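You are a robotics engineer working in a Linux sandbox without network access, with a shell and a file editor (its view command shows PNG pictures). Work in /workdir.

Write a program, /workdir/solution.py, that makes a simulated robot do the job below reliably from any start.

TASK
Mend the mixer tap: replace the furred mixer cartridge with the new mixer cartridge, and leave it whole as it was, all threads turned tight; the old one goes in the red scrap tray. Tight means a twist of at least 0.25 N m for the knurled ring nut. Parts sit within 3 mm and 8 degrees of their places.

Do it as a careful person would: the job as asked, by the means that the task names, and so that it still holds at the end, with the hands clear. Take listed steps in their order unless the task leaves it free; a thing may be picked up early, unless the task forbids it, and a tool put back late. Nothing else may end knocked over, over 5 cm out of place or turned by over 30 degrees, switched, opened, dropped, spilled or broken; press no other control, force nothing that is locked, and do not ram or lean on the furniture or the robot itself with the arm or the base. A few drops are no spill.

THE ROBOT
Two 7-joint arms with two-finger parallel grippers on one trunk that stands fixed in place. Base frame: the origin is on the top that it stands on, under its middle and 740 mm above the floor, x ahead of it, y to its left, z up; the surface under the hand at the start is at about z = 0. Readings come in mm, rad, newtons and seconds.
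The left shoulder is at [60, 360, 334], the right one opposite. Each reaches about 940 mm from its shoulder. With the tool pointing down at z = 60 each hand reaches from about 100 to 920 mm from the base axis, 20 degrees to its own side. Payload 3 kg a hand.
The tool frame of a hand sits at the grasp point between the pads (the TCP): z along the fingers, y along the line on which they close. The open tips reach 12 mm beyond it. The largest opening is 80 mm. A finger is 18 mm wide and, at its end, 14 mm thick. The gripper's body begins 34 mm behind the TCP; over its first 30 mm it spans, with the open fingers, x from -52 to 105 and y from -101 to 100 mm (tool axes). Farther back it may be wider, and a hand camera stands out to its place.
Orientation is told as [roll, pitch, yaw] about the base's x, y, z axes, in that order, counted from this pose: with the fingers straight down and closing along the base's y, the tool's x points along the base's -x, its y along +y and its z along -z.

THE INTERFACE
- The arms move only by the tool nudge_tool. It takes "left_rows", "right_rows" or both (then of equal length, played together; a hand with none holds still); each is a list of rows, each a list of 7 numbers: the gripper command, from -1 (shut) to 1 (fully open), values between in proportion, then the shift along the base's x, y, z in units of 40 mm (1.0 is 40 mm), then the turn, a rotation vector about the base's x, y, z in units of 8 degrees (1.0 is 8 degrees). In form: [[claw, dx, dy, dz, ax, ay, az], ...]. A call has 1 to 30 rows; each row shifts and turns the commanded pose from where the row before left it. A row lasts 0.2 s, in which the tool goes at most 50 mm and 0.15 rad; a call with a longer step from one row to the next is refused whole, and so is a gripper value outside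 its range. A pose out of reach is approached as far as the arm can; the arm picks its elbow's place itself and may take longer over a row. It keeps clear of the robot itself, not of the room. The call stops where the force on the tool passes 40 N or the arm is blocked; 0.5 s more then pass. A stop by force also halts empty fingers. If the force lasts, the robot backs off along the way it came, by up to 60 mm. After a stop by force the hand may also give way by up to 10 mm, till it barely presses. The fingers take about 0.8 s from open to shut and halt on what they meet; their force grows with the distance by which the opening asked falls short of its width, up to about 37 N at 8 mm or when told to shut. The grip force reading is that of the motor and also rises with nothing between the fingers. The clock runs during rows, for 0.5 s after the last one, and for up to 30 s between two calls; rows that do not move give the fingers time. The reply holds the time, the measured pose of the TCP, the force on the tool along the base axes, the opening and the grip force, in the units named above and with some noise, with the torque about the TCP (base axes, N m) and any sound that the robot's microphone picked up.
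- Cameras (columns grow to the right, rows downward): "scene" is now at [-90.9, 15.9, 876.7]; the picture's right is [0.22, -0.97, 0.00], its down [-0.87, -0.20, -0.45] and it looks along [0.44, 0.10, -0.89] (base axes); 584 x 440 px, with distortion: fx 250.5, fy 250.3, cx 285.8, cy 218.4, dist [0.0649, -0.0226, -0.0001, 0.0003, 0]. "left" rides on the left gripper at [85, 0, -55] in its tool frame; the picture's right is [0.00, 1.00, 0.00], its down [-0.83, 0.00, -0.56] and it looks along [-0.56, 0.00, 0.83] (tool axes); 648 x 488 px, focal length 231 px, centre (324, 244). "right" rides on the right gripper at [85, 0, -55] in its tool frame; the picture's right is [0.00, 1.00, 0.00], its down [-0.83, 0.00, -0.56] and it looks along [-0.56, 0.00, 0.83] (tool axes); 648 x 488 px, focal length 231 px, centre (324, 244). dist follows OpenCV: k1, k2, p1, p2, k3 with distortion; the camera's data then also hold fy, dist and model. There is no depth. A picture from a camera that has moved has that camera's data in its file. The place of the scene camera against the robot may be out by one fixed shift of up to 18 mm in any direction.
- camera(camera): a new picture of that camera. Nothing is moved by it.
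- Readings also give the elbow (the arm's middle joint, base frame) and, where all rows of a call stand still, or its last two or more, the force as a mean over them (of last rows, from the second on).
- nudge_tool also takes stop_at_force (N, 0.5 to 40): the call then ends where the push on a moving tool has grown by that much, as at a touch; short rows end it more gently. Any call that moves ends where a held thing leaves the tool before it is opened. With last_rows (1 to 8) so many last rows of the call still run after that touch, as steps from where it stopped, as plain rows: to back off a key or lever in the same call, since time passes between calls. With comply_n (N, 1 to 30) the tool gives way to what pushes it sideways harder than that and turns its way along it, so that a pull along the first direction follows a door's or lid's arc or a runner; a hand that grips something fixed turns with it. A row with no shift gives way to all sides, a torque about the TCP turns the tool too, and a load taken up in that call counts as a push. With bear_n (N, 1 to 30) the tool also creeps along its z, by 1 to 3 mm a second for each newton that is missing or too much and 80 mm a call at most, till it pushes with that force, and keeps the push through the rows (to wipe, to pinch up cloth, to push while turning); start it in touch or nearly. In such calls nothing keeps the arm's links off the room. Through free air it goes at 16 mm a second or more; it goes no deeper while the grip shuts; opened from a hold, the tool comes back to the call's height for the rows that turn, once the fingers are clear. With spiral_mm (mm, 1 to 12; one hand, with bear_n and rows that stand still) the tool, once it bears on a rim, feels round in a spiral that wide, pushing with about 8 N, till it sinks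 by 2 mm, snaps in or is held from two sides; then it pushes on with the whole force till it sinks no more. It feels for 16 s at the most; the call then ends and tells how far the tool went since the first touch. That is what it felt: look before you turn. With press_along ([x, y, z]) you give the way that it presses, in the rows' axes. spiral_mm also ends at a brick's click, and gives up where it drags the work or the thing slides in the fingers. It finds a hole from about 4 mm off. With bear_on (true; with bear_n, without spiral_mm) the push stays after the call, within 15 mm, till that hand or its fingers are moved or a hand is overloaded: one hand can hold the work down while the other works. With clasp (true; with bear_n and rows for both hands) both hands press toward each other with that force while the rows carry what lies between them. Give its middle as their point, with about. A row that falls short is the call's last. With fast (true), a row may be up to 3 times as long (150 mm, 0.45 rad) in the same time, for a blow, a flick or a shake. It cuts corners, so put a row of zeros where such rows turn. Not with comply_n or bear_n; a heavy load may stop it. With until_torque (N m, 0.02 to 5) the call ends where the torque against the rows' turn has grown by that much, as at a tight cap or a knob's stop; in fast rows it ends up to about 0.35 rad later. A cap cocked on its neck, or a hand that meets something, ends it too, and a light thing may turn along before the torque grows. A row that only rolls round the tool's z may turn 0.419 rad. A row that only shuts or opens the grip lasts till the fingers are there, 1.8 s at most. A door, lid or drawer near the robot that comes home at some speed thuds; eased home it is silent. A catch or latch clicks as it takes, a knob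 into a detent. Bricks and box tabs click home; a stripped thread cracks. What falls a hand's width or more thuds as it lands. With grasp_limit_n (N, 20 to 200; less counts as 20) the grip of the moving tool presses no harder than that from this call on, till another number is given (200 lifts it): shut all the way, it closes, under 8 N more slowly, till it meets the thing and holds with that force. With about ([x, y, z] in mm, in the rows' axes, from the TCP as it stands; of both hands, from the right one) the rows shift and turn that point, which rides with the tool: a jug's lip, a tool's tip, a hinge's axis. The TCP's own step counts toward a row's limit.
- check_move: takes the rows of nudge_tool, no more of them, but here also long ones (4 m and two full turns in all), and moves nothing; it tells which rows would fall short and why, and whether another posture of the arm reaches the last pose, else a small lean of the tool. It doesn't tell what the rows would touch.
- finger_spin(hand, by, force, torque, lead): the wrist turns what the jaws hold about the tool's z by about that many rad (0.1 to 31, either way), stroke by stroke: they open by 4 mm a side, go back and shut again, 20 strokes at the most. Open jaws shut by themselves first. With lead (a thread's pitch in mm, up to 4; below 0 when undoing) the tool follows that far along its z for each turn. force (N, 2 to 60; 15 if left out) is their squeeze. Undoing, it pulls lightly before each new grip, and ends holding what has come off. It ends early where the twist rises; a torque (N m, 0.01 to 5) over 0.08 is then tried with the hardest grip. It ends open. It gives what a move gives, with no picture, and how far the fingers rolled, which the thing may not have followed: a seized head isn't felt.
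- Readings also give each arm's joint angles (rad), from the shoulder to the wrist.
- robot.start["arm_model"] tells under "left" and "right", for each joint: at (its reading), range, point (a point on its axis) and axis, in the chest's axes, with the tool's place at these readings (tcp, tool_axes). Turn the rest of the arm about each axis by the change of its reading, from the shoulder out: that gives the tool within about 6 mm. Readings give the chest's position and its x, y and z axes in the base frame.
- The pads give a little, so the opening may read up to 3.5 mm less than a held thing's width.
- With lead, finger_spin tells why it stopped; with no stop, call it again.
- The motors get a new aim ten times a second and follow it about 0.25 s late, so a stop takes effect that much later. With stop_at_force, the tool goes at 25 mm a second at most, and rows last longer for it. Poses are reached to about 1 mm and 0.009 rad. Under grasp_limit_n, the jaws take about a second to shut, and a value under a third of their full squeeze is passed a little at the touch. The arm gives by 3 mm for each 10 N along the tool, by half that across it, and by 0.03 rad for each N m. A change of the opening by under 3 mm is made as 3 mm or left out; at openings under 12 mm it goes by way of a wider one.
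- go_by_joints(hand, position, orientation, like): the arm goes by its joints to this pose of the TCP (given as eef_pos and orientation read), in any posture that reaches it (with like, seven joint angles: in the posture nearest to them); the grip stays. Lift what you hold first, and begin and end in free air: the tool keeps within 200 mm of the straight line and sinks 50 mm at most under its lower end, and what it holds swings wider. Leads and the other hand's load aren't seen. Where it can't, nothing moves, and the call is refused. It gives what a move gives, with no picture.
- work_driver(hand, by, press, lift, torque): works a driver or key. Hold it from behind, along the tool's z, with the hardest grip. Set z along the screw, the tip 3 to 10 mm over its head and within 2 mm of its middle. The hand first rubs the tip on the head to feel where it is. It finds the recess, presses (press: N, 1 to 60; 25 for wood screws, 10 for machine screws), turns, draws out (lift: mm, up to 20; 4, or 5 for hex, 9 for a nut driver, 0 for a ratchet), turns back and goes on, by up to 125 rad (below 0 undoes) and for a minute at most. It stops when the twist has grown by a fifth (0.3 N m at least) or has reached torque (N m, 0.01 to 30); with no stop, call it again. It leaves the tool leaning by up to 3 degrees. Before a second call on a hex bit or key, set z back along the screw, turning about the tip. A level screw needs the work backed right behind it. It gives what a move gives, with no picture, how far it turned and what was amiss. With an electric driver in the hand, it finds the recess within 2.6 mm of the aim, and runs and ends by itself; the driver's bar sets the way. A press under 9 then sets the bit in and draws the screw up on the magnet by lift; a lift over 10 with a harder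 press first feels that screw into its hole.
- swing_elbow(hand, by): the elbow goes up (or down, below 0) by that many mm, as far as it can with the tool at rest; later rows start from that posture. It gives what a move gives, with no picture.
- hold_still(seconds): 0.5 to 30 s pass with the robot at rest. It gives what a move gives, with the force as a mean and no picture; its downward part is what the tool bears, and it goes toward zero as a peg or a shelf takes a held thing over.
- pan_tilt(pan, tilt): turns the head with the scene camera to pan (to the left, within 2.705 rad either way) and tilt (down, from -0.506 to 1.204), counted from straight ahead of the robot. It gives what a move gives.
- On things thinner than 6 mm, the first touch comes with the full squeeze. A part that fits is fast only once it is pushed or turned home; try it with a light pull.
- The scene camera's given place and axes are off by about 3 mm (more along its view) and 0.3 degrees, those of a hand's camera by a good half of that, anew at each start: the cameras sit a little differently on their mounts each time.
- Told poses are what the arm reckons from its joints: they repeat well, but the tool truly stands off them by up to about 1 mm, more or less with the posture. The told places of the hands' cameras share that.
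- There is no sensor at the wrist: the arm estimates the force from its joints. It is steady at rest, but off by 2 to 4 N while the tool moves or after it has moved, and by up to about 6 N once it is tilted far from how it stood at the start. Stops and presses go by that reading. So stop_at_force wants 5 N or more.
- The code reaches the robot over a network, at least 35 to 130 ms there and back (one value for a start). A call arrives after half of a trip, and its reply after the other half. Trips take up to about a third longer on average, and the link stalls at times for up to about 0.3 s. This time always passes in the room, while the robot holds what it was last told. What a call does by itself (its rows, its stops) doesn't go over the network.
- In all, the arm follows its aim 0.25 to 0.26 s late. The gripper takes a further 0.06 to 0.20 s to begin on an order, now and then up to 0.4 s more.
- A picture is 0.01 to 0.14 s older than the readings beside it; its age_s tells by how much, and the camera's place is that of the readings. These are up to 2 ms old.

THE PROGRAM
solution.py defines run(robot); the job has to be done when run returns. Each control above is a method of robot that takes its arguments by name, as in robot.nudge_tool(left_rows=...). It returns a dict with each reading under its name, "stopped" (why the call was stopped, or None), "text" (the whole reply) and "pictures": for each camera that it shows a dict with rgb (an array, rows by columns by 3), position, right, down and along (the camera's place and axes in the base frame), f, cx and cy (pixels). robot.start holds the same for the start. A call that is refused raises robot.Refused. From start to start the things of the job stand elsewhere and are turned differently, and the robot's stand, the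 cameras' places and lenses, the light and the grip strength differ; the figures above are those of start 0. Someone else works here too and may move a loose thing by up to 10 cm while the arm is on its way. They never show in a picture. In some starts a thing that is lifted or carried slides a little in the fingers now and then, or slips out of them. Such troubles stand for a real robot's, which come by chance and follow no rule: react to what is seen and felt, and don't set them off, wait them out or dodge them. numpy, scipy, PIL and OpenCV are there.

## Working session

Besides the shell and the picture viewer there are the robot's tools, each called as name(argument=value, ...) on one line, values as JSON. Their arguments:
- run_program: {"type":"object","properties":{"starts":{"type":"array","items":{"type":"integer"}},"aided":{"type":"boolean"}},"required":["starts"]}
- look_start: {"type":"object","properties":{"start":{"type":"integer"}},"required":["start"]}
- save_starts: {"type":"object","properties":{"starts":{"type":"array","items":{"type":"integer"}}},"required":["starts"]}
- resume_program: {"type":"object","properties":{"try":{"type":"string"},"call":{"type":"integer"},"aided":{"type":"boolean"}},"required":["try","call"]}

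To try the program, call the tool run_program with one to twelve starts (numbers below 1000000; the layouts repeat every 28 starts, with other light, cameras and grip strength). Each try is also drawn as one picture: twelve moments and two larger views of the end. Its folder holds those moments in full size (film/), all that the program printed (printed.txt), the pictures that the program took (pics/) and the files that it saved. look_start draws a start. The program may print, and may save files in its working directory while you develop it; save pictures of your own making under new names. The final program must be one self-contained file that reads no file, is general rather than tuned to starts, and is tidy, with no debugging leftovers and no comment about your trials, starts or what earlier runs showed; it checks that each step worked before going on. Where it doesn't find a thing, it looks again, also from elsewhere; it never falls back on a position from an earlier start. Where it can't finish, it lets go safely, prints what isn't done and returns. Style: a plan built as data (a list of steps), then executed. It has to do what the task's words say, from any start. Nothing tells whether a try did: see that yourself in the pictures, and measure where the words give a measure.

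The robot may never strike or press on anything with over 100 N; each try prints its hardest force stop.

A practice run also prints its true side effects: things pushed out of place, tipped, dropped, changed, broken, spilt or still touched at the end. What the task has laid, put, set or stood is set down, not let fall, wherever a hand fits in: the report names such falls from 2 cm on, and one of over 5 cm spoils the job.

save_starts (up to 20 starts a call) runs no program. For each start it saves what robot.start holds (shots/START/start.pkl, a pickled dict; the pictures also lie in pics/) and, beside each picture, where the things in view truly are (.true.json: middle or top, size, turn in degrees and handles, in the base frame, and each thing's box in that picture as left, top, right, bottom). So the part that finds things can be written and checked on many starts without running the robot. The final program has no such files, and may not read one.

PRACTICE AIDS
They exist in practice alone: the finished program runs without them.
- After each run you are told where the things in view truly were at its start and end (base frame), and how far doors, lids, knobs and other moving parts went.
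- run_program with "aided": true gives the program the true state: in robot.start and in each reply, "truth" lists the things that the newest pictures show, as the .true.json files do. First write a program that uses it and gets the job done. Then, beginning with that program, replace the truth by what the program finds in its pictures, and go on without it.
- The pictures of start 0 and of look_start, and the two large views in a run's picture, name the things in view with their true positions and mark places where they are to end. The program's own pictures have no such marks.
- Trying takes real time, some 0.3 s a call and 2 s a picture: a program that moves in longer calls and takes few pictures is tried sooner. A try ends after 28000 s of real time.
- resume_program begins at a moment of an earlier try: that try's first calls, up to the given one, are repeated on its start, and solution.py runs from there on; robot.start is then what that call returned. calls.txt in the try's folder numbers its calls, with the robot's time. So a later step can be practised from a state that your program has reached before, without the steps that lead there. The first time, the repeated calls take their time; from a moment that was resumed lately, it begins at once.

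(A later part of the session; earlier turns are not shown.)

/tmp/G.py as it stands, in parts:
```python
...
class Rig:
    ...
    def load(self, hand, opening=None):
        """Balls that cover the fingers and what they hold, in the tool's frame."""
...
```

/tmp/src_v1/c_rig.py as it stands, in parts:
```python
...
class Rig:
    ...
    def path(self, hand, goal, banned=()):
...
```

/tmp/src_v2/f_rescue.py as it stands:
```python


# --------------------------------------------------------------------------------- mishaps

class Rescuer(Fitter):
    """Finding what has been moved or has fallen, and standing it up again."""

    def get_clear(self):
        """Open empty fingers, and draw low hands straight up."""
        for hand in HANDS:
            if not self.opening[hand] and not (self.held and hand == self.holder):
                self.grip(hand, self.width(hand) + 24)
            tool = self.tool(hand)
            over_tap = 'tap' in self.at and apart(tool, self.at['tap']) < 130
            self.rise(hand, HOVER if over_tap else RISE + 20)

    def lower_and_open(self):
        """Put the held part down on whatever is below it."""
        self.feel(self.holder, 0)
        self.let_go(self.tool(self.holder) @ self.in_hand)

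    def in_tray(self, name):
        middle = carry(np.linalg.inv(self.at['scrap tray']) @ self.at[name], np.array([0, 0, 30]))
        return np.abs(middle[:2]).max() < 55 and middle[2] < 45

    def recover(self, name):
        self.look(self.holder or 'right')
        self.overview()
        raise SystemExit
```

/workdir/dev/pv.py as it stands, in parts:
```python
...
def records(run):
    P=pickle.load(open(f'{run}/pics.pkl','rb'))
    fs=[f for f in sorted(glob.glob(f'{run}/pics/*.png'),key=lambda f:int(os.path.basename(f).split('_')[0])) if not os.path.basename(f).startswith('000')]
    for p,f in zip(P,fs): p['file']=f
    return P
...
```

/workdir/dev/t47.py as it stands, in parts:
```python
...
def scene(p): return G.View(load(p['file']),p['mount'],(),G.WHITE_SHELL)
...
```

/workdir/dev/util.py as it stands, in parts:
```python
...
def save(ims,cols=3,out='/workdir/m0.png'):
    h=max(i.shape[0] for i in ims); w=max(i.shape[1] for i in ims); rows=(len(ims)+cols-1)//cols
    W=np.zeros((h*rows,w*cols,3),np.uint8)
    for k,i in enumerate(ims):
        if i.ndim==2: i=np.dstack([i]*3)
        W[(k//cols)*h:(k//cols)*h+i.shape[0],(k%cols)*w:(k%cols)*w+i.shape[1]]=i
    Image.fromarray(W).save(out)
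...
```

```bash
cd /workdir; cat src/f_rescue.py src/g_job.py; cat build.sh; cat dev/z_debug.py
```

```text
# --------------------------------------------------------------------------------- mishaps

MEETING = pose(450, 0, 480)  # where a part goes from one hand to the other
SURE_MATCH, LEAST_MATCH = 1.35, 1.08


def best_of(fits):
    return max(fits, key=lambda fit: fit[1])


def rests(name):
    """The ways in which a part can lie on the table; each is a list of poses, turned all round."""
    part = THINGS[name]
    for roll, pitch in ((0, 0), *part.lies):
        place = grounded(name, pose(pitch=pitch * DEG) @ twisted((0, 0, 0, roll * DEG, 0, 0)))
        count = 24 if name == 'lever' or abs(roll) == 90 else 6 if part.period else 1
        yield [pose(heading=k * 15 * DEG) @ place for k in range(count)]


def fallen_grasps(name, place):
    """The ways to take a part as it lies, as options for a stance."""
    part, flip = THINGS[name], overturned(name)
    if place[2, 2] > 0.7:
        return grasps(name, (*LEANS, 60, -60))
    if place[2, 2] < -0.7:
        height, sides = part.grip_height, part.sides
        if name == 'lever':
            height, sides = 25, [middle + k * 20 for middle in (90, 270) for k in range(-3, 4)]
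        return [(hand, flip @ grasp(height, side * DEG, lean * DEG), -abs(lean) - 20 * abs(np.cos(side * DEG)))
                for hand in HANDS for side in sides for lean in LEANS]
    # On its side it is taken across its waist, the hand leaning to the end that is to come on top.
    end, leans = (flip, (70, 80)) if name == 'lever' else (np.eye(4), (40, 55, 70, 80, 90))
    waist, up = carry(end, np.array([0, 0, part.waist[0]]))[2], (place @ end)[2]
    return [(hand, end @ grasp(waist, np.arctan2(-up[1], -up[0]) + roll * DEG, -lean * DEG) @ pose(z=-5, heading=turn),
             -abs(lean - 70) - 2 * abs(roll) - 25 * turn)
            for hand, lean, roll, turn in product(HANDS, leans, (0, -20, 20)[:1 + 2 * (name != 'lever')], (0, np.pi))]


class Rescuer(Fitter):
    """Finding what has been moved or has fallen, and standing it up again."""

    def get_clear(self):
        """Open empty fingers, and draw low hands straight up."""
        for hand in HANDS:
            if not self.opening[hand] and not (self.held and hand == self.holder):
                self.grip(hand, self.width(hand) + 24)
            tool = self.tool(hand)
            over_tap = 'tap' in self.at and apart(tool, self.at['tap']) < 130
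            self.rise(hand, HOVER if over_tap else RISE + 20)

    def lower_and_open(self):
        """Put the held part down on whatever is below it."""
        self.feel(self.holder, 0)
        self.let_go(self.tool(self.holder) @ self.in_hand)

    def in_tray(self, name):
        middle = carry(np.linalg.inv(self.at['scrap tray']) @ self.at[name], np.array([0, 0, 30]))
        return np.abs(middle[:2]).max() < 55 and middle[2] < 45

    def hand_over(self, holds):
        """Pass the held part to the other hand, which takes it from the far end with crossed fingers."""
        name, giver, taker = self.held, self.holder, OTHER[self.holder]
        hold = min(holds, key=lambda hold: abs((self.in_hand @ hold)[1, 1]))
        level, plans = MEETING @ twisted((0, 0, 0, -MIRROR[giver] * np.pi / 2, 0, 0)), []
        for roll in np.arange(12) * 30 * DEG:
            give = level @ pose(heading=roll)
            both = postures(giver, give), postures(taker, give @ self.in_hand @ hold @ pose(z=-150))
            if all(map(len, both)):
                plans.append([joints[awkwardness(joints).argmin()] for joints in both])
        ours, theirs = min(plans, key=lambda plan: awkwardness(np.array(plan)).sum())
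        self.grip(taker, open_width(name))
        if not (self.rest(taker) and self.travel(giver, ours) and self.travel(taker, theirs)):
            raise Failure('the hands cannot meet')
        self.move(taker, self.tool(giver) @ self.in_hand @ hold @ pose(z=-70))
        self.sight_held(self.look(taker))
        place = self.tool(giver) @ self.in_hand
        try:
            self.move(taker, place @ hold @ pose(z=-40), 1)
            self.step(taker, difference(self.tool(taker), place @ hold), 4, stop_at_force=9)
            if not alike(self.tool(taker), place @ hold, 4):
                raise Failure(f'the other hand does not get round the {name}')
            self.shut_on(taker, name)
            self.hold(taker, name, place)
        finally:
            empty = OTHER[self.holder]
            self.grip(empty, open_width(name))
            self.push_on(empty, -150 * self.tool(empty)[:3, 2])
        self.rest(empty)

    def best_match(self, name, views, guesses, extent):
        """The pose near one of the guesses that fits the pictures best, and how well it does."""
        part, fits = THINGS[name], [(guesses[0], 0.0)]
        blocks, centres = self.blocks() if extent else [], np.array(part.balls)[None, :, :3]
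        found = sorted((search(views, part, guess, extent, 0, True) for guess in guesses), key=lambda item: -item[1])
        for guess in islice((guess for guess, _ in found
                             if block_gap(blocks, carry(guess, centres), np.full(len(part.balls), 2)) > 0), 5):
            place, _, quality = fit_edges(views, part.edges, guess, (4, 4, 4, 0.08, 0.08, 0.15), (6, 4, 2, 1.5))
            if quality:
                fits.append((place, quality + np.mean([
                    likeness(view, part, place, np.zeros((1, 3)), 1, view.outline(part.edges, place)[0])
                    for view in views])))
        return best_of(fits)

    def match(self, name, views, near, extent):
        """Try every way in which a part may lie round a place: flat, leaning on a rim, or on the tap."""
        part, tap = THINGS[name], self.at['tap']
        fits = [self.best_match(name, views, [pose(*near[:2, 3], z) @ rest for rest in turns for z in (2, 14)], extent)
                for turns in rests(name)]
        if best_of(fits)[1] < SURE_MATCH:
            tilts = [twisted((0, 0, 0, *angle * unit(k * 30 * DEG))) for angle in (0.3, 0.6, 0.85) for k in range(12)]
            fits += [self.best_match(name, views, [pose(*near[:2, 3], 4) @ grounded(name, tilt @ place)
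                                                   for tilt in tilts], extent) for place, _ in fits[:4]]
        if apart(near, tap) < 60:
            fits.append(self.best_match(name, views, [pose(*tap[:2, 3], z, heading_of(self.astray[name]))
                                                      for z in np.arange(part.seat, part.mouth + 5, 4)], 0))
        return best_of(fits)

    def examine(self, name, near, extent):
        """Look for a part round a place from three sides; return its pose and how well it fits."""
        views = []
        for _ in range(3):
            eyes = [view.frame[:3, 3] - near[:3, 3] for view in views]
            with suppress(Failure):
                views.append(self.view_from(near, lambda eye: 1 + min(
                    [np.linalg.norm(eye - other) for other in eyes] + [200]) / 3))
        return self.match(name, views, near, extent) if len(views) > 1 else (near, 0.0)

    def suspects(self, lost):
        """Where a part may lie: where it was lost, where the head sees a change, where it cannot see."""
        yield pose(*lost[:2, 3], 70 * (apart(lost, self.at['tap']) < 60))
        view, points = self.overview(), CELLS[self.table_top > 0] + (0, 0, 12)
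        change = np.abs(cv2.GaussianBlur(view.light - self.scene[0].light, (0, 0), 1.2)).max(-1)
        change = view.sample(change, view.project(points))
        covers = self.blocks(('scrap tray', 'tap'))[len(ROOM):] + placed(
            self.at['tap'], [column(28, 165), block((70, 0, 110), (50, 17, 60))])
        open_to_view = view.in_sight(points, view.arms + covers + TRUNK[:1])
        worth = np.where(open_to_view, 2 * ramp(change, 0.1, 0.35), 0.8)
        worth -= np.linalg.norm(points[:, :2] - lost[:2, 3], axis=1) / 400
        worth[block_gap(self.blocks() + TRUNK, points[:, None] + (0, 0, 8), np.zeros(1)) < 5] = 0
        while worth.max() > 0:
            point = points[worth.argmax()]
            worth[np.linalg.norm(points - point, axis=1) < 60] = 0
            yield pose(*point[:2])

    def locate(self, name):
        """Find a part that has gone astray."""
        self.at.pop(name, None)
        self.mounted = [other for other in self.mounted if other != name]
        best = None, LEAST_MATCH
        for near in islice(self.suspects(self.astray[name]), 10):
            fit = self.examine(name, near, 50)
            if LEAST_MATCH - 0.1 < fit[1] < SURE_MATCH:
                fit = self.examine(name, pose(*middle_of(name, fit[0])[:2], 70 * on_tap(fit[0])), 25)
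            best = best_of([best, fit])
            if best[1] > SURE_MATCH:
                break
        if best[0] is None:
            raise Failure(f'the {name} is not to be found')
        place = best[0] @ overturned(name) if name == 'ring' and best[0][2, 2] < 0 else best[0]
        self.at[name] = self.astray[name] = place
        self.mounted += [name] * on_tap(place)
        self.lug_seen &= name != 'new cartridge' or name in self.mounted

    def recover(self, name):
        """Find a thing again; a fallen part is stood on the table."""
        if not isinstance(THINGS[name], Part):
            if not any(self.spot(name, view) for view in chain([self.overview()], self.lookouts())):
                raise Failure(f'the {name} is not to be found')
            del self.astray[name]
        for _ in range(4):
            if name not in self.astray:
                return
            self.locate(name)
            place = self.at[name]
            if name in self.mounted or stands(place) and place[2, 3] < 2.5:
                self.at[name] = place if name in self.mounted else pose(*place[:2, 3], 0, heading_of(place))
                del self.astray[name]
                return
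            self.pick_up(name, fallen_grasps(name, place))
            if self.in_hand[2, 2] > 0.7:
                self.hand_over([hold for _, hold, _ in grasps(name, LEANS[:1])])
            self.park()
        raise Failure(f'the {name} does not come to stand')


# ----------------------------------------------------------------------------------- steps

TRAY_SPOTS = [(pose(x, y, 4, heading), -abs(x)) for heading in np.arange(8) * np.pi / 4
              for x, y in ((0, 0), (22, 22), (22, -22), (-22, 22), (-22, -22))]
PITCH, THREAD_LENGTH = 1.5, 4.8
TURNING_HEIGHT = 122.0  # the fingers have the nut and the palm is clear of the stem
TIGHT = 0.42  # N m
ATTEMPTS = 8


class Job(Rescuer):
    """The steps of the plan. Each starts from what is already done, so it can be tried again."""

    def survey(self):
        if not self.at:
            up = self.rows('left', (0, 0, 200), 25)
            self.call('nudge_tool', left_rows=up, right_rows=up)
        view = self.overview()
        self.map_table(view)
        missing = [name for name in ('tap', 'scrap tray', 'new cartridge', 'leaflet')
                   if not self.spot(name, view)]
        self.scene = view, {name: place for name, place in self.at.items()}
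        for view in self.lookouts() if missing else ():
            missing = [name for name in missing if not self.spot(name, view)]
            if not missing:
                break
        for name in set(missing) - {'leaflet'}:
            raise Failure(f'the {name} is not to be seen')
        self.mounted = list(STACK)
        self.at.update({name: self.at['tap'] @ pose(z=THINGS[name].seat) for name in STACK})

    def measure_tap(self):
        """Choose the hand for the tap, and gauge its camera on the tap's plate."""
        lever = THINGS['lever']
        stance, _ = self.hover('tap', lambda: self.at['tap'], lambda: self.tap_stances(
            self.at['tap'], [(hand, grasp(TURNING_HEIGHT, side * DEG), 0)
                             for hand in HANDS for side in range(0, 360, 20)]))
        hand = stance.hand
        views = self.look_round(hand)
        # The plate is square; only the lever tells where the tap stands on it.
        places = [self.at['tap'] @ pose(10, heading=k * np.pi / 2) @ pose(-10) for k in range(4)]
        fits = [fit_edges(views, lever.edges, raised(place, lever.seat), (2, 2, 2, 0.04, 0.04, 0.1))[2]
                for place in places]
        self.put_at('tap', places[np.argmax(fits)])
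        self.move(hand, raised(self.tool(hand), 70))
        views += self.look_round(hand)
        place, correction, quality = fit_edges(
            views, THINGS['tap'].edges, self.at['tap'], (5, 5, 0, 0, 0, 0.1), (7, 4, 2, 1.5), 'green',
            MOUNT_PLAY)
        if quality < LEAST_FIT or max(fits) < LEAST_FIT:
            raise Failure('the tap could not be measured')
        self.put_at('tap', place)
        self.hand, self.mounts[hand] = hand, self.mounts[hand] @ correction
        self.gauge_head()

    def lay_aside(self, name):
        if name in self.mounted:
            self.unscrew() if name == 'nut' else self.pick_up(name, grasps(name, LEANS[:1]))
        if self.held:
            self.park()

    def scrap(self, name):
        tray = 'scrap tray'
        if self.held or not self.in_tray(name):
            self.fetch(name, self.at[tray], TRAY_SPOTS)
            stance, _ = self.hover(tray, lambda: self.at[tray], lambda: self.part_stances(
                name, self.at[tray], self.carried_to(TRAY_SPOTS)))
            self.set_down(self.at[tray] @ stance.hold @ self.in_hand)
            self.sight(name, [self.look(stance.hand)], 20)
        if not self.in_tray(name):
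            raise Failure(f'the {name} is not in the tray')

    def install(self, name):
        home = THINGS[name].seat + THREAD_LENGTH * (name == 'nut')
        if name == 'new cartridge' and not self.held:
            self.find_lug()
        self.fetch(name, self.seat(name), symmetries(name))
        self.put_on(name, home)
        self.let_go(raised(self.seat(name), home - THINGS[name].seat))
        self.check_on_tap(name, home)

    def strokes(self, direction):
        """Get the open fingers round the nut, at the start of a stroke; tell how long strokes may be."""
        hand, nut, ignore = self.hand, THINGS['nut'], ('tap', *self.mounted)
        options = [(hand, grasp(TURNING_HEIGHT, side * DEG), 0) for side in range(0, 360, 15)]

        def stances():
            found = self.tap_stances(self.at['tap'], options)
            for stance in found:
                ends, passed = self.sweep(hand, stance.line[0], 64 * DEG, ignore)
                stance.merit += (ends[1] - ends[0]) / DEG
                stance.line = np.vstack([passed, stance.line])
            return sorted(found, key=lambda stance: -stance.merit)

        stance, _ = self.hover('tap', lambda: self.at['tap'], stances)
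        self.opening[hand] = nut.width + 18
        self.line_up(hand, 'tap', lambda: self.at['tap'] @ stance.hold, 22)
        if self.feel(hand, TURNING_HEIGHT, 9) > 2.5:
            raise Failure('the fingers do not get down beside the nut')
        ends = self.sweep(hand, self.joints(hand), 64 * DEG, ignore, self.joints(OTHER[hand]))[0]
        if ends[1] - ends[0] < 30 * DEG:
            raise Failure('there is no room to turn the nut')
        for _ in range(4):
            self.move(hand, self.at['tap'] @ pose(heading=ends[direction < 0]) @ stance.hold, 0.5)
            self.shut_on(hand, 'nut')
            yield ends[1] - ends[0]
            self.grip(hand, nut.width + 18)
        self.move(hand, self.at['tap'] @ stance.hold)
        self.rise(hand, HOVER)

    def turn_nut(self, angle, **options):
        return self.step(self.hand, (0, 0, PITCH * angle / (2 * np.pi), 0, 0, angle), **options)

    def unscrew(self):
        hand, total = self.hand, 0.0
        while total < 12 * np.pi:
            for stroke in self.strokes(1):
                if self.turn_nut(stroke):
                    raise Failure('the nut does not turn')
                total += stroke
                height = min(self.at['nut'][2, 3] + PITCH * stroke / (2 * np.pi),
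                             THINGS['nut'].seat + THREAD_LENGTH)
                self.at['nut'] = self.at['tap'] @ pose(z=height)
                if height > THINGS['nut'].seat + THREAD_LENGTH - 1:
                    in_hand = np.linalg.inv(self.tool(hand)) @ self.at['nut']
                    if self.feel(hand, self.tool(hand)[2, 3] + 10, 8) < 3:
                        self.hold(hand, 'nut', self.tool(hand) @ in_hand)
                        self.step(hand, (0, 0, 35), 4)
                        return self.rise(hand, HOVER)
        raise Failure('the nut does not come off')

    def tighten(self):
        if 'nut' not in self.mounted:
            self.install('nut')
        hand, total = self.hand, 0.0
        while total < 10 * np.pi:
            for stroke in self.strokes(-1):
                self.call('hold_still', seconds=0.5)
                slack, start = self.twist(hand), self.tool(hand)
                if self.turn_nut(16 * DEG - stroke, until_torque=0.3):
                    for _ in range(13):
                        if self.twist(hand) - slack > TIGHT:
                            break
                        self.turn_nut(-1.2 * DEG)
                    loaded = self.twist(hand)
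                    self.grip(hand, THINGS['nut'].width + 18)
                    if loaded - self.twist(hand) > TIGHT - 0.08:
                        self.at['nut'] = self.seat('nut')
                        self.put_at('new cartridge', self.seat('new cartridge') @ pose(heading=-4 * DEG))
                        return self.check_on_tap('nut', THINGS['nut'].seat)
                total -= difference(start, self.tool(hand))[5]
        raise Failure('the nut does not get tight')

    def withdraw(self):
        for hand in HANDS:
            self.rest(hand)

    def attempt(self, words, action, *arguments):
        """Do a step, putting right what goes wrong and trying again; tell whether it is done."""
        self.missed = []
        for count in range(ATTEMPTS):
            try:
                if count:
                    self.get_clear()
                    if self.held and (self.astray or count % 2 == 0):
                        self.lug_seen &= self.held != 'new cartridge'
                        self.park()
                    for name in list(self.astray):
                        self.recover(name)
                action(self, *arguments)
                return True
            except (Failure, self.robot.Refused) as trouble:
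                print(f'Trying to {words}: {trouble}.')
                self.missed += [self.aim] * (self.aim is not None)
        return False

    def give_up(self):
        """Put down what is held, and take the hands away."""
        for action in (self.get_clear, self.park, self.lower_and_open, self.get_clear, self.withdraw):
            try:
                if self.held or action in (self.get_clear, self.withdraw):
                    action()
            except (Failure, self.robot.Refused) as trouble:
                print(f'While letting go: {trouble}.')


PLAN = [
    ('find the things on the table', Job.survey),
    ('measure the tap', Job.measure_tap),
    ('take the lever off', Job.lay_aside, 'lever'),
    ('take the stop ring off', Job.lay_aside, 'ring'),
    ('take the shroud off', Job.lay_aside, 'shroud'),
    ('unscrew the ring nut', Job.lay_aside, 'nut'),
    ('put the furred cartridge in the scrap tray', Job.scrap, 'old cartridge'),
    ('find the lug of the new cartridge', Job.find_lug),
    ('put the new cartridge in', Job.install, 'new cartridge'),
    ('put the ring nut on', Job.install, 'nut'),
    ('tighten the ring nut', Job.tighten),
    ('put the shroud on', Job.install, 'shroud'),
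    ('put the stop ring on', Job.install, 'ring'),
    ('put the lever on', Job.install, 'lever'),
    ('take the hands away', Job.withdraw),
]


def run(robot):
    job, steps = Job(robot), list(PLAN)
    try:
        while steps and job.attempt(*steps[0]):
            del steps[0]
    finally:
        if steps:
            job.give_up()
            print('Not done:', '; '.join(step[0] for step in steps))
    if not steps:
        print('The tap is mended.')
#!/bin/sh
cd /workdir; cat src/*.py > solution.py; [ "$1" = final ] || cat dev/z_debug.py >> solution.py
python3 -m py_compile solution.py && wc -l solution.py


# ======================================================================== development logging
import time as _time, pickle as _pickle, traceback as _tb, sys as _sys
np.set_printoptions(precision=2, suppress=True, linewidth=220)
_log = open('log.txt', 'w')
_S = {'truth': {}, 'n': 0, 'job': None}
_NAMES = {'mixer tap': ('tap', 27.5), 'tap lever': ('lever', 28), 'chrome shroud': ('shroud', 0), 'stop ring': ('ring', 0), 'knurled ring nut': ('nut', 0),
          'new mixer cartridge': ('new cartridge', 1.5), 'furred mixer cartridge': ('old cartridge', 1.5), 'red scrap tray': ('scrap tray', 0), 'leaflet': ('leaflet', 0), 'grey spares tray': ('grey tray', 0)}
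def _L(*a): print(*a, file=_log, flush=True)
def _P(p): return f'[{p[0,3]:.1f} {p[1,3]:.1f} {p[2,3]:.1f} h{heading_of(p)/DEG:.1f} t{tilt_of(p)/DEG:.1f}]'
def _vs(name, p):
    t = _S['truth'].get(name)
    if t is None: return ''
    per = THINGS[name].period
    return f'ERR {name}: {p[0,3]-t[0]:.1f} {p[1,3]-t[1]:.1f} {p[2,3]-t[2]:.1f} {wrap(heading_of(p)-t[3], per)/DEG if per else 0:.1f} tilt {t[4]}'
class _Robot:
    def __init__(s, r): s.r = r; s.start = r.start; s.Refused = r.Refused
    def __getattr__(s, name):
        def f(**k):
            _S['n'] += 1
            if name in ('nudge_tool', 'go_by_joints') and _S.get('drop'):
                r = _S['drop'](s, name, k)
                if r: return r
            try: r = getattr(s.r, name)(**k)
            except s.r.Refused as e:
                _L(f'#{_S["n"]} {name} REFUSED {e}'); raise
            if name == 'camera':
                _S['truth'] = {}
                for t in r.get('truth', []):
                    if t['name'] in _NAMES:
                        n, off = _NAMES[t['name']]; a = (t['yaw'] - 90) * DEG; c = t.get('centre') or t['top']
                        z = t['foot_top_z'][0] if 'foot_top_z' in t else 0
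                        if n == 'lever' and t.get('tilt', 0) < 6: z = c[2] - 18 + 0.5 * t.get('tilt', 0)
                        _S['truth'][n] = (c[0] - off * np.cos(a), c[1] - off * np.sin(a), z, a, t.get('tilt', 0))
                _L(f'#{_S["n"]} PIC {k["camera"]}', ' '.join(f'{n[:5]}({t[0]:.0f},{t[1]:.0f},{t[2]:.0f},h{t[3]/DEG:.0f},t{t[4]})' for n, t in _S['truth'].items()))
                j = _S['job']
                _S.setdefault('pics', []).append(dict(n=_S['n'], cam=k['camera'], truth=r.get('truth'), at=dict(j.at), held=j.held, in_hand=None if j.in_hand is None else j.in_hand.copy(), mounted=list(j.mounted),
                    mount=j.mounts[k['camera']], q={h: j.joints(h) for h in HANDS}, tool=j.tool(k['camera']) if k['camera'] != 'scene' else None))
                _pickle.dump(_S['pics'], open('pics.pkl', 'wb'))
                return r
            if name == 'check_move':
                if 'short' in r['text']: _L(f'#{_S["n"]} check', r['text'][:150])
                return r
            h = k.get('hand') or ('left' if 'left_rows' in k else 'right' if 'right_rows' in k else _S['job'].hand or 'right')
            what = ''
            if h + '_rows' in k:
                R = np.array(k[h + '_rows']); what = f'g{(R[-1,0]+1)*40:.0f} d{R[:,1:4].sum(0)*40} r{R[:,4:].sum(0)*8} n{len(R)} ' + ' '.join(f'{a}={b}' for a, b in k.items() if 'rows' not in a)
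            heard = [l for l in r['text'].split('\n') if l.startswith('heard')]
            _L(f'#{_S["n"]} {name[:5]} {h[0]} {what} -> t{r["t"]} p{np.array(r[h+"_eef_pos"])} o{np.array(r[h+"_orientation"])/DEG} F{np.array(r[h+"_contact_force"])} M{r[h+"_moment"][2]} w{r[h+"_grip_width"]}',
               f'q{np.array(r[h+"_joint angles"])}' if name == 'go_by_joints' else '', *heard, ('STOP ' + r['stopped'][:260]) if r['stopped'] else '')
            return r
        return f
def _wrap(cls, name, after=None, before=True):
    old = getattr(cls, name)
    def new(self, *a, **k):
        if before: _L(f'>> {name}', *[x for x in a if isinstance(x, str)])
        t = _time.process_time(); r = old(self, *a, **k)
        if after: _L('   ', name, after(self, r, *a), f'{_time.process_time()-t:.1f}s')
        return r
    setattr(cls, name, new)
_fit, _search = fit_edges, search
def fit_edges(views, edges, place, *a, **k):
    r = _fit(views, edges, place, *a, **k); _L(f'      fit {_P(place)} -> {_P(r[0])} q{r[2]:.2f}', difference(np.eye(4), r[1]) * (1, 1, 1, 57, 57, 57) if not np.allclose(r[1], np.eye(4)) else ''); return r
def search(*a, **k):
    r = _search(*a, **k); _L(f'      search {_P(r[0])} s{r[1]:.2f}'); return r
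_wrap(Bench, 'sight', lambda s, r, n, *a: f'{_P(s.at[n])} moved {r:.1f} {_vs(n, s.at[n])}', False)
_wrap(Bench, 'sight_held', lambda s, r, *a: f'in hand {s.in_hand[:3,3]} {_vs(s.held, s.tool(s.holder) @ s.in_hand)}', False)
_wrap(Bench, 'sight_stem', lambda s, r, *a: 'STEM ' + _vs(s.mounted[0], s.at[s.mounted[0]]), False)
_wrap(Rig, 'get_to', lambda s, ok, r, *a: f'{ok} {r.hand} side {heading_of(r.hold @ FINGERS_DOWN)/DEG:.0f} lean {tilt_of(r.hold)/DEG:.0f} merit {r.merit:.0f} at {_P(a[0])}', False)
for _n in ('set_down', 'park', 'put_on', 'pick_up', 'check_on_tap'): _wrap(Fitter, _n)
_wrap(Rescuer, 'match', lambda s, r, n, *a: f'{_P(r[0])} up{r[0][2,2]:.2f} score {r[1]:.2f}', False)
_wrap(Rescuer, 'examine', lambda s, r, n, near, e: f'near {_P(near)} -> {_P(r[0])} up{r[0][2,2]:.2f} score {r[1]:.2f}', False)
for _n in ('recover', 'hand_over'): _wrap(Rescuer, _n)
def _guard(cls, name):
    old = getattr(cls, name)
    def new(self, *a, **k):
        try: return old(self, *a, **k)
        except Exception as e:
            _dump(self, e); raise
    setattr(cls, name, new)
def _dump(job, e):
    _L('FAILED', repr(e), [f'{x.name}:{x.lineno}' for x in _tb.extract_tb(e.__traceback__) if x.name not in ('f', 'new')])
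    _S['fails'] = _S.get('fails', 0) + 1
    _pickle.dump({k: ({a: b for a, b in v.items() if a not in ('pictures', 'arm_model')} if k == 'reading' else v) for k, v in job.__dict__.items() if k not in ('robot', 'scene')}, open(f'state{_S["fails"]}.pkl', 'wb'))
_guard(Rescuer, 'recover')
def _step(words, action):
    def f(job, *a):
        _S['job'] = job; _L('=====', words)
        try: return action(job, *a)
        except Exception as e:
            _dump(job, e); raise
    return f
PLAN[:] = [(w, _step(w, a), *r) for w, a, *r in PLAN]
_run = run
def run(robot): _run(_Robot(robot))
```

```bash
cd /workdir; ls shots | tr '\n' ' '; ls shots/3 shots/3/pics; python3 - <<'E'
import json,glob,collections
names=collections.Counter()
for s in range(28):
    for f in glob.glob(f'shots/{s}/pics/*scene.true.json'):
        d=json.load(open(f))
        d=d if isinstance(d,list) else d.get('things',d)
        for t in d: names[t['name']]+=1
print(names)
E
ls runs | tail -20; cat dev/pv.py; cat dev/tl.sh
```

```text
0 1 10 11 12 13 14 15 16 17 18 19 2 20 21 22 23 24 25 26 27 3 4 5 6 7 8 9 shots/3:
pics
start.pkl

shots/3/pics:
000_left.json
000_left.png
000_left.true.json
000_right.json
000_right.png
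000_right.true.json
000_scene.json
000_scene.png
000_scene.true.json
Counter({'red scrap tray': 34, 'mixer tap': 28, 'tap lever': 28, 'chrome shroud': 28, 'new mixer cartridge': 25, 'leaflet': 24, 'grey spares tray': 23})
035_start0
035_start11
035_start16
035_start17
035_start18
035_start22
035_start3
035_start4
036_start10
036_start12
036_start16
036_start17
036_start2
036_start20
036_start22
036_start3
036_start4
036_start5
036_start6
036_start8
"""usage: pv.py run_dir name call_numbers... : crops round a thing with the believed outline."""
import sys; sys.path.insert(0,'/workdir/dev')
from util import *
def records(run):
    P=pickle.load(open(f'{run}/pics.pkl','rb'))
    fs=[f for f in sorted(glob.glob(f'{run}/pics/*.png'),key=lambda f:int(os.path.basename(f).split('_')[0])) if not os.path.basename(f).startswith('000')]
    for p,f in zip(P,fs): p['file']=f
    return P
if __name__=='__main__':
    G=lib(); run=sys.argv[1]; name=sys.argv[2]; P=records(run); ims=[]
    half=int(os.environ.get('H',60)); S=int(os.environ.get('S',4)); out=int(os.environ.get('O',1))
    for a in sys.argv[3:]:
        p=P[int(a)] if int(a)<0 else [p for p in P if p['n']>=int(a)][0]
        d=load(p['file']); v=G.View(d,p['mount']); T=G.THINGS[name]
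        pl=p['tool']@p['in_hand'] if p['held']==name else p['at'][name]
        c=np.clip(v.project(G.carry(pl,np.array([[0,0,getattr(T,'top',20)/2]])))[0].astype(int),half,v.size-half)
        o=c-half; im=cv2.resize(d['rgb'][o[1]:o[1]+2*half,o[0]:o[0]+2*half],None,fx=S,fy=S,interpolation=cv2.INTER_CUBIC)
        if out and T.edges is not None: dots(im,v.outline(T.edges,pl)[1],(255,0,0),S,o,1)
        im=np.ascontiguousarray(im[::-1,::-1]); cv2.putText(im,str(p['n']),(4,16),0,.6,(255,255,0),2); ims.append(im)
    save(ims,int(os.environ.get('C',4)))
#!/bin/sh
# usage: tl.sh run nlines [width]: lines before each failure
grep -v "PIC\|      fit\|      search" runs/$1/log.txt | sed 's/r\[[ 0.-]*\]//; s/stopped in row \([0-9]*\) ([a-z]* hand): the force on the tool changed.*/row\1/; s/nudge //; s/stop_at_force/saf/' | grep -B${2:-8} ${4:+-m$4} "^FAILED" | tr -s ' ' | cut -c1-${3:-170}
```

```bash
cd /workdir; grep -n "STOP" runs/036_start3/log.txt | head -20 | cut -c1-330; echo; sed -n '/===== take the lever off/,/===== take the stop ring/p' runs/036_start10/log.txt | cut -c1-230 | head -70
```

```text
85:#47 nudge r g0 d[  0.     0.   -37.39] r[0. 0. 0.] n10 stop_at_force=7.0 -> t78.5 p[280.3 170.9  15.9] o[ 0.8  -1.83 51.97] F[-1.6  0.2  1.1] M-0.04 w47.7  STOP stopped in row 10 (right hand): the force on the tool changed by as much as was asked; the commanded pose now lies on the row's line, as far along as the tool got
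86:#48 nudge r g0 d[ 0.    0.   -7.69] r[0. 0. 0.] n2 stop_at_force=7.0 -> t79.6 p[280.5 170.9  15.9] o[ 0.8  -1.89 52.08] F[-1.5  0.6  1.3] M-0.1 w47.7  STOP stopped in row 2 (right hand): the force on the tool changed by as much as was asked; the commanded pose now lies on the row's line, as far along as the tool got
130:#71 nudge r g0 d[  0.     0.   -36.76] r[0. 0. 0.] n10 stop_at_force=7.0 -> t114.7 p[ 380.  -129.8   12.4] o[ 0.   -0.29 19.6 ] F[-0.6  0.5  1.2] M0.01 w22.9  STOP stopped in row 10 (right hand): the force on the tool changed by as much as was asked; the commanded pose now lies on the row's line, as far along as the tool got
131:#72 nudge r g0 d[ 0.    0.   -7.06] r[0. 0. 0.] n2 stop_at_force=7.0 -> t115.6 p[ 380.  -129.8   12.4] o[ 0.   -0.17 19.6 ] F[-2.2  0.6  0.8] M-0.08 w22.9  STOP stopped in row 2 (right hand): the force on the tool changed by as much as was asked; the commanded pose now lies on the row's line, as far along as the tool got
168:#90 nudge r g0 d[  0.     0.   -36.36] r[0. 0. 0.] n10 stop_at_force=7.0 -> t148.4 p[ 460.  -168.3   29. ] o[ 0.   -0.29 99.69] F[-1.   0.   1.2] M-0.04 w55.0  STOP stopped in row 10 (right hand): the force on the tool changed by as much as was asked; the commanded pose now lies on the row's line, as far along as the tool go
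169:#91 nudge r g0 d[ 0.    0.   -7.16] r[0. 0. 0.] n2 stop_at_force=7.0 -> t149.4 p[ 460.1 -168.3   28.9] o[ 0.   -0.29 99.69] F[-1.2 -0.3  1.4] M-0.06 w55.0  STOP stopped in row 2 (right hand): the force on the tool changed by as much as was asked; the commanded pose now lies on the row's line, as far along as the tool got
274:#173 nudge r g0 d[ 0.  0. 10.] r[0. 0. 0.] n3 stop_at_force=8 -> t283.2 p[110.7 192.7 122.6] o[  0.11   0.   161.92] F[-1.   0.5 -0.5] M-0.06 w48.4  STOP stopped in row 3 (right hand): the force on the tool changed by as much as was asked; the commanded pose now lies on the row's line, as far along as the tool got
295:#187 nudge r g0 d[  0.     0.   -37.51] r[0. 0. 0.] n10 stop_at_force=7.0 -> t315.1 p[ 560.2 -209.5   19.3] o[ -0.11  -0.11 123.07] F[-1.7  0.6  0.7] M0.07 w48.4  STOP stopped in row 10 (right hand): the force on the tool changed by as much as was asked; the commanded pose now lies on the row's line, as far along as the tool
296:#188 nudge r g0 d[ 0.    0.   -7.31] r[0. 0. 0.] n2 stop_at_force=7.0 -> t316.1 p[ 560.  -209.9   19.3] o[ -0.11  -0.11 123.01] F[-1.6  0.6  0.3] M-0.01 w48.4  STOP stopped in row 2 (right hand): the force on the tool changed by as much as was asked; the commanded pose now lies on the row's line, as far along as the tool got
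337:#207 nudge r g0 d[  0.    0.  -37.3] r[0. 0. 0.] n10 stop_at_force=7.0 -> t348.9 p[220.5 -38.2  71.3] o[-0.11 -0.11 32.6 ] F[-0.8  0.6  0.8] M0.06 w9.7  STOP stopped in row 10 (right hand): the force on the tool changed by as much as was asked; the commanded pose now lies on the row's line, as far along as the tool got
338:#208 nudge r g0 d[ 0.   0.  -7.1] r[0. 0. 0.] n2 stop_at_force=7.0 -> t349.9 p[220.5 -39.1  71. ] o[-0.11 -0.11 32.6 ] F[-0.1  0.4  1.5] M0.02 w9.7  STOP stopped in row 2 (right hand): the force on the tool changed by as much as was asked; the commanded pose now lies on the row's line, as far along as the tool got
426:#258 nudge r g0 d[  0.     0.   -38.32] r[0. 0. 0.] n10 stop_at_force=7.0 -> t454.0 p[111.6 193.3 145.2] o[-0.11 29.79  8.82] F[-0.9  0.1  2. ] M0.03 w9.7  STOP stopped in row 10 (right hand): the force on the tool changed by as much as was asked; the commanded pose now lies on the row's line, as far along as the tool got
462:#279 nudge r g0 d[  0.    0.  126.7] r[0. 0. 0.] n7  -> t485.1 p[ 560.6 -210.1  181.9] o[  0.11  -0.11 130.29] F[-0.8  0.5  0.3] M-0.18 w30.4  heard: thud STOP stopped in row 6 (right hand): the held thing left the tool; the commanded pose is now the measured one
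598:#334 nudge l g0 d[  0.     0.   -37.08] r[0. 0. 0.] n10 stop_at_force=7.0 -> t584.5 p[ 320.5 -191.2   20. ] o[-0.17  0.11 -0.17] F[-0.5  1.4 -0.9] M-0.01 w48.4  STOP stopped in row 10 (left hand): the force on the tool changed by as much as was asked; the commanded pose now lies on the row's line, as far along as the tool go
599:#335 nudge l g0 d[ 0.    0.   -9.28] r[0. 0. 0.] n3 stop_at_force=7.0 -> t585.6 p[ 320.3 -190.5   19.8] o[-0.17  0.11 -0.17] F[ 0.8  1.2 -0.6] M-0.03 w48.4  STOP stopped in row 3 (left hand): the force on the tool changed by as much as was asked; the commanded pose now lies on the row's line, as far along as the tool got
612:#342 go_by r  -> t602.5 p[ 412.1 -601.8  432.8] o[ 86.92  28.71 150.52] F[-3.7  4.5  7.3] M-0.16 w63.1 q[-1.41 -0.53  1.18  2.4  -1.01  1.45 -2.11] STOP stopped (right hand): the force on the tool passed its limit at 40 N (the readings are from after the stop); the commanded pose is now the measured one
647:#361 nudge l g0 d[  0.     0.   -37.21] r[0. 0. 0.] n10 stop_at_force=7.0 -> t642.5 p[ 258.1 -188.3   18.1] o[ -0.17  -0.11 120.09] F[0.8 1.9 0.6] M0.02 w48.4  STOP stopped in row 10 (left hand): the force on the tool changed by as much as was asked; the commanded pose now lies on the row's line, as far along as the tool got
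648:#362 nudge l g0 d[ 0.    0.   -8.71] r[0. 0. 0.] n3 stop_at_force=7.0 -> t643.5 p[ 259.4 -187.7   18.1] o[ -0.17  -0.11 120.09] F[0.5 1.6 0.5] M0.02 w48.4  STOP stopped in row 2 (left hand): the force on the tool changed by as much as was asked; the commanded pose now lies on the row's line, as far along as the tool got
712:#398 nudge r g0 d[  0.     0.   -18.09] r[0. 0. 0.] n5 stop_at_force=7.0 -> t700.8 p[110.3 193.1 121.4] o[-0.29 -0.29 88.46] F[0.1 0.8 1.2] M0.09 w48.4  STOP stopped in row 5 (right hand): the force on the tool changed by as much as was asked; the commanded pose now lies on the row's line, as far along as the tool got
876:#531 nudge r g0 d[ 0.    0.   -0.37] r[  0.   0. -88.] n11 until_torque=0.3 -> t896.4 p[110.5 193.  121.7] o[ 0.23  0.11 94.25] F[-1.1  0.   0.5] M-0.35 w48.2  STOP stopped in row 8 (right hand): the torque grew by the amount asked; the commanded pose is now the measured one

===== take the lever off
>> pick_up lever
#30 go_by r  -> t51.5 p[226.3 186.2 215.2] o[ 0.17  0.11 -0.29] F[2.4 0.3 1.2] M0.19 w80.1 q[ 1.25  0.21  0.02  2.12 -0.    0.81  1.28] 
    get_to True right side -20 lean 0 merit 34 at [226.4 185.9 132.0 h-160.4 t0.0] 0.0s
#32 PIC right tap(226,185,0,h-160,t0) new c(249,379,4,h-156,t0) lever(225,186,134,h-160,t3) shrou(226,186,93,h-160,t0) scrap(198,-59,0,h-218,t0) grey (249,379,0,h-156,t0) leafl(488,221,0,h-180,t0)
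      search [229.4 180.1 0.0 h-162.9 t0.0] s0.87
      fit [226.4 185.9 0.0 h-160.4 t0.0] -> [226.5 185.7 0.0 h-160.4 t0.0] q0.73 
      fit [229.4 180.1 0.0 h-162.9 t0.0] -> [226.5 185.7 0.0 h-160.4 t0.0] q0.73 
    sight [226.5 185.7 0.0 h-160.4 t0.0] moved 0.2 ERR tap: 0.7 0.3 0.0 -0.4 tilt 0 0.6s
#33 nudge r g72 d[  0.    0.  -28.2] r[0. 0. 0.] n8 stop_at_force=9 -> t54.4 p[226.2 186.2 186.8] o[ 0.17  0.11 -0.29] F[3.1 1.  4.2] M0.19 w72.1  
#34 PIC right tap(226,185,0,h-160,t0) new c(249,379,4,h-156,t0) lever(225,186,134,h-160,t3) shrou(226,186,93,h-160,t0) scrap(198,-59,0,h-218,t0) grey (249,379,0,h-156,t0) leafl(488,221,0,h-180,t0)
      fit [226.5 185.7 0.0 h-160.4 t0.0] -> [226.3 185.8 0.0 h-160.4 t0.0] q0.49 
    sight [226.3 185.8 0.0 h-160.4 t0.0] moved 0.2 ERR tap: 0.4 0.4 0.0 -0.4 tilt 0 0.1s
#35 nudge r g72 d[ 0.05 -0.23  0.12] r[-0.1  -0.07 -0.07] n1  -> t55.4 p[226.1 186.1 186.9] o[ 0.17  0.11 -0.29] F[3.2 0.8 4. ] M0.2 w72.1  
#36 nudge r g72 d[ 0.11 -0.17  0.06] r[-0.1  -0.07 -0.07] n1  -> t56.1 p[226.3 184.9 186.7] o[-0.4   0.11 -0.4 ] F[1.4 2.4 2. ] M0.16 w72.1  
#37 nudge r g72 d[-0.01  0.55  0.18] r[ 0.24 -0.07 -0.  ] n1  -> t56.9 p[226.8 186.1 187.1] o[ 0.11 -0.29 -0.4 ] F[1.7 2.1 3.5] M0.08 w72.1  
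#38 nudge r g72 d[-0.31 -0.17 -0.06] r[-0.07  0.17 -0.  ] n1  -> t57.6 p[226.8 186.  186.8] o[ 0.   -0.29 -0.4 ] F[1.7 2.  3.4] M0.09 w72.1  
#39 nudge r g72 d[  0.    0.  -37.8] r[0. 0. 0.] n10 stop_at_force=9 -> t60.2 p[226.3 185.7 149.3] o[ 0.   -0.29 -0.4 ] F[3.  0.  2.3] M0.05 w72.1  
#40 nudge r g0 d[0. 0. 0.] r[0. 0. 0.] n1  -> t61.9 p[226.3 185.6 149.3] o[ 0.   -0.29 -0.4 ] F[3.3 0.  2.4] M0.04 w47.8  
#41 nudge r g0 d[ 0.   0.  39.7] r[0. 0. 0.] n10  -> t64.4 p[226.3 185.6 189.2] o[ 0.   -0.29 -0.4 ] F[ 2.9  0.9 -0.2] M-0.06 w47.8  
#42 nudge r g0 d[ 0.   0.  25.8] r[0. 0. 0.] n2  -> t65.4 p[226.4 186.2 215.3] o[ 0.   -0.29 -0.4 ] F[ 2.3  0.7 -0.7] M-0.06 w47.8  
>> park
#43 nudge r g0 d[  76.81 -128.09    0.  ] r[ 0.  -0.  20.2] n8  -> t68.4 p[302.8  57.8 215. ] o[-0.11 -0.11 19.82] F[2.8 0.1 0.8] M0.1 w47.8  
#44 nudge r g0 d[  76.81 -128.09 -128.  ] r[ 0.  -0.  20.2] n10  -> t71.1 p[379.9 -70.8  86.2] o[ 0.    0.   39.71] F[ 3.3 -0.8  1.9] M0.11 w47.8  
    get_to True right side -140 lean 0 merit 28 at [380.0 -70.0 0.0 h0.0 t0.0] 0.2s
#46 PIC right tap(226,185,0,h-160,t0) new c(249,379,4,h-156,t0) lever(379,-72,70,h-120,t2) shrou(226,186,93,h-160,t0) scrap(198,-59,0,h-218,t0) leafl(488,221,0,h-180,t0)
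      fit [379.8 -70.9 68.9 h-120.3 t0.3] -> [379.6 -71.0 70.0 h-120.3 t2.7] q0.78 
      fit [379.8 -70.9 68.9 h-124.3 t0.3] -> [379.6 -71.0 70.0 h-120.3 t2.7] q0.78 
      fit [379.8 -70.9 68.9 h-116.3 t0.3] -> [379.5 -71.3 70.1 h-115.9 t1.9] q0.65 
      fit [379.8 -70.9 64.9 h-120.3 t0.3] -> [382.0 -72.3 66.9 h-118.2 t7.4] q0.27 
      fit [379.8 -70.9 64.9 h-124.3 t0.3] -> [382.1 -68.8 66.1 h-122.9 t5.3] q0.21 
      fit [379.8 -70.9 64.9 h-116.3 t0.3] -> [382.2 -67.7 66.5 h-113.8 t6.5] q0.33 
      fit [379.8 -70.9 60.9 h-120.3 t0.3] -> [380.1 -71.7 62.2 h-121.8 t1.6] q0.19 
      fit [379.8 -70.9 60.9 h-124.3 t0.3] -> [380.3 -71.9 61.8 h-124.3 t2.4] q0.15 
      fit [379.8 -70.9 60.9 h-116.3 t0.3] -> [379.7 -73.2 63.0 h-117.8 t3.5] q0.20 
      fit [379.8 -70.9 56.9 h-120.3 t0.3] -> [380.2 -71.0 57.2 h-120.1 t1.7] q0.16 
      fit [379.8 -70.9 56.9 h-124.3 t0.3] -> [379.4 -71.2 57.9 h-123.0 t0.1] q0.15 
      fit [379.8 -70.9 56.9 h-116.3 t0.3] -> [379.3 -72.2 58.5 h-116.8 t1.2] q0.17 
    sight_held in hand [ 0.35 -0.   16.16] ERR lever: 0.6 0.7 0.0 -0.3 tilt 2 2.2s
>> set_down
#47 nudge r g0 d[  0.38   1.72 -40.07] r[-2.47  0.58  0.17] n3  -> t74.7 p[380.3 -68.4  46.8] o[-1.72  1.78 40.11] F[ 3.7 -1.1  1.6] M0.1 w47.8  
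#48 nudge r g0 d[  0.     0.   -37.67] r[0. 0. 0.] n10 stop_at_force=7.0 -> t77.2 p[380.6 -67.9  16.6] o[-1.6   1.78 40.11] F[ 3.9 -0.8  1.7] M0.08 w47.8  STOP stopped in row 10 (right hand): the force on the tool changed by as mu
#49 nudge r g0 d[ 0.    0.   -7.47] r[0. 0. 0.] n2 stop_at_force=7.0 -> t78.3 p[380.7 -67.9  16.6] o[-1.6   1.78 40.11] F[ 2.3 -0.8  2.8] M0.17 w47.8  STOP stopped in row 2 (right hand): the force on the tool changed by as much as
#50 nudge r g72 d[0. 0. 0.] r[0. 0. 0.] n1  -> t79.4 p[380.8 -67.9  16.9] o[-1.49  1.66 40.11] F[ 2.8 -0.7  2.3] M0.14 w71.6  
#51 nudge r g72 d[  0.     0.   109.23] r[0. 0. 0.] n6  -> t81.2 p[380.4 -68.7 125.2] o[-1.72  1.66 40.11] F[ 4.1 -0.8 -2. ] M-0.09 w71.7  
#52 PIC right tap(226,185,0,h-160,t0) new c(249,379,4,h-156,t0) lever(372,-60,110,h-120,t2) shrou(226,186,93,h-160,t0) scrap(198,-59,0,h-218,t0) leafl(488,221,0,h-180,t0)
      search [403.8 -56.9 0.0 h-118.2 t0.0] s0.73
      fit [380.0 -70.0 0.0 h-120.0 t0.0] -> [377.8 -68.5 0.0 h-122.1 t0.0] q0.11 
      fit [403.8 -56.9 0.0 h-118.2 t0.0] -> [403.0 -58.6 0.0 h-116.8 t0.0] q0.16 
      fit [403.8 -56.9 0.0 h-122.2 t0.0] -> [403.5 -57.8 0.0 h-124.4 t0.0] q0.11 
      fit [403.8 -56.9 0.0 h-114.2 t0.0] -> [403.1 -58.6 0.0 h-116.8 t0.0] q0.17 
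FAILED Failure('the lever is not to be seen') ['lay_aside:1821', 'park:1496', 'sight:1202']
>> recover lever
#53 go_by r  -> t84.6 p[372.  -83.3 145.1] o[ 0.   -0.11 60.22] F[1.8 2.  0.7] M-0.11 w71.7 q[ 0.91 -0.02 -0.19  2.67 -0.01  0.49 -0.32] 
    get_to True right side -120 lean 0 merit 101 at [380.0 -70.0 0.0 h0.0 t0.0] 0.1s
#55 PIC right tap(226,185,0,h-160,t0) new c(249,379,4,h-156,t0) ring(226,186,127,h-160,t0) lever(362,-78,129,h-100,t2) shrou(226,186,93,h-160,t0) old c(225,186,75,h-160,t0) scrap(198,-59,0,h-218,t0) leafl(488,221,0,h-180,t0)
#56 go_by r  -> t87.5 p[478.6 -97.9 324.6] o[ 0.8  -0.57 58.9 ] F[ 2.  -1.1  1.1] M-0.04 w71.7 q[ 0.69 -0.15 -0.13  2.26 -0.    1.03 -0.46] heard: thud 
#57 go_by r  -> t90.1 p[ 314.5 -315.4  763. ] o[-0.11 -0.11 56.09] F[4.7 0.8 2.1] M0.1 w71.7 q[ 0.19 -0.45 -0.01  1.3  -0.    2.29 -0.8 ] 
#58 go_by l  -> t92.8 p[175.9 757.4 682.6] o[ 0.97  0.69 34.21] F[ 0.4  1.5 -0.3] M0.06 w80.1 q[-1.22 -0.24 -0.04  1.4  -0.03  1.98 -0.68] 
#59 go_by l  -> t94.4 p[398.4 661.8 596.5] o[1.43 1.09 5.5 ] F[-1.5  0.7 -2. ] M0.06 w80.1 q[-0.74 -0.26  0.03  1.67 -0.02  1.73 -0.63] 
#60 go_by l  -> t97.2 p[442.4 116.1 370.1] o[  3.09   1.83 -61.02] F[-0.1  0.8 -1. ] M0.12 w80.1 q[ 0.48 -0.31  0.1   2.31 -0.04  1.15 -0.47] 
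#61 go_by l  -> t98.8 p[384.7 -60.7 208. ] o[ -0.11   0.   -89.73] F[ 0.5 -0.1 -1. ] M0.0 w80.1 q[ 0.85  0.12  0.07  2.26 -0.01  0.76 -0.65] 
#62 go_by l  -> t99.8 p[380.2 -55.3 145.1] o[ -0.11   0.   -90.18] F[-0.1  1.1 -0.4] M0.1 w80.1 q[ 0.84  0.23  0.07  2.31 -0.03  0.6  -0.64] 
    get_to True left side 90 lean 0 merit 95 at [380.0 -70.0 0.0 h0.0 t0.0] 0.6s
#64 PIC left tap(226,185,0,h-160,t0) new c(249,379,4,h-156,t0) ring(226,186,127,h-160,t0) lever(334,-51,0,h-143,t0) shrou(226,186,93,h-160,t0) old c(225,186,75,h-160,t0) scrap(198,-59,0,h-218,t0) leafl(488,221,0,h-180,t0)
#65 go_by l  -> t103.1 p[ 447.3 -107.9  265.3] o[  -0.11    0.   -123.59] F[ 0.8  1.6 -0.6] M-0.05 w80.1 q[ 0.8   0.24  0.08  1.93 -0.02  0.97 -1.26] 
#66 go_by l  -> t104.3 p[ 474.9 -124.6  135.2] o[  -0.11    0.   -140.2 ] F[ 0.4 -0.6 -0.7] M0.07 w80.1 q[ 0.81  0.52  0.05  1.87 -0.04  0.75 -1.56] 
    get_to True left side 40 lean 0 merit 85 at [380.0 -70.0 0.0 h0.0 t0.0] 0.1s
#68 PIC left tap(226,185,0,h-160,t0) new c(249,379,4,h-156,t0) ring(226,186,127,h-160,t0) lever(334,-51,0,h-143,t0) shrou(226,186,93,h-160,t0) old c(225,186,75,h-160,t0) scrap(198,-59,0,h-218,t0) leafl(488,221,0,h-180,t0)
      search [338.1 -50.6 2.0 h0.0 t0.0] s0.36
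```

```bash
cd /workdir; cat dev/util.py; cat > /tmp/ov.py <<'E'
import sys; sys.path.insert(0,'/workdir/dev')
from util import *
from pv import records
ims=[]
for r in sys.argv[1:]:
    P=records('runs/'+r); p=[p for p in P if p['cam']=='scene'][0]
    im=load(p['file'])['rgb'].copy(); cv2.putText(im,r,(4,16),0,.6,(255,255,0),2); ims.append(im)
save(ims,3)
E
python3 /tmp/ov.py 036_start3 036_start4 036_start17 036_start10 036_start22 036_start20
```

```text
import sys,json,glob,pickle,os
import numpy as np, cv2
from PIL import Image
def load(f):
    f=f.replace('.png','').replace('.json','')
    d=json.load(open(f+'.json')); d={k:(np.array(v) if isinstance(v,list) else v) for k,v in d.items()}
    d['rgb']=np.array(Image.open(f+'.png').convert('RGB')); return d
def lib(*parts):
    import types
    m=types.ModuleType('G'); sys.modules['G']=m
    src=''.join(open(f).read() for f in sorted(glob.glob('/workdir/src/*.py')) if not parts or os.path.basename(f)[0] in parts)
    open('/tmp/G.py','w').write(src); exec(compile(src,'/tmp/G.py','exec'),m.__dict__); return m
def save(ims,cols=3,out='/workdir/m0.png'):
    h=max(i.shape[0] for i in ims); w=max(i.shape[1] for i in ims); rows=(len(ims)+cols-1)//cols
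    W=np.zeros((h*rows,w*cols,3),np.uint8)
    for k,i in enumerate(ims):
        if i.ndim==2: i=np.dstack([i]*3)
        W[(k//cols)*h:(k//cols)*h+i.shape[0],(k%cols)*w:(k%cols)*w+i.shape[1]]=i
    Image.fromarray(W).save(out)
def dots(im,px,col,s=1,o=(0,0),r=1):
    for p in np.reshape(px,(-1,2)):
        if np.isfinite(p).all() and abs(p).max()<5000: cv2.circle(im,tuple(int(round(x*16)) for x in ((p-o+.5)*s-.5)),int(r*16),col,-1,cv2.LINE_AA,4)
```

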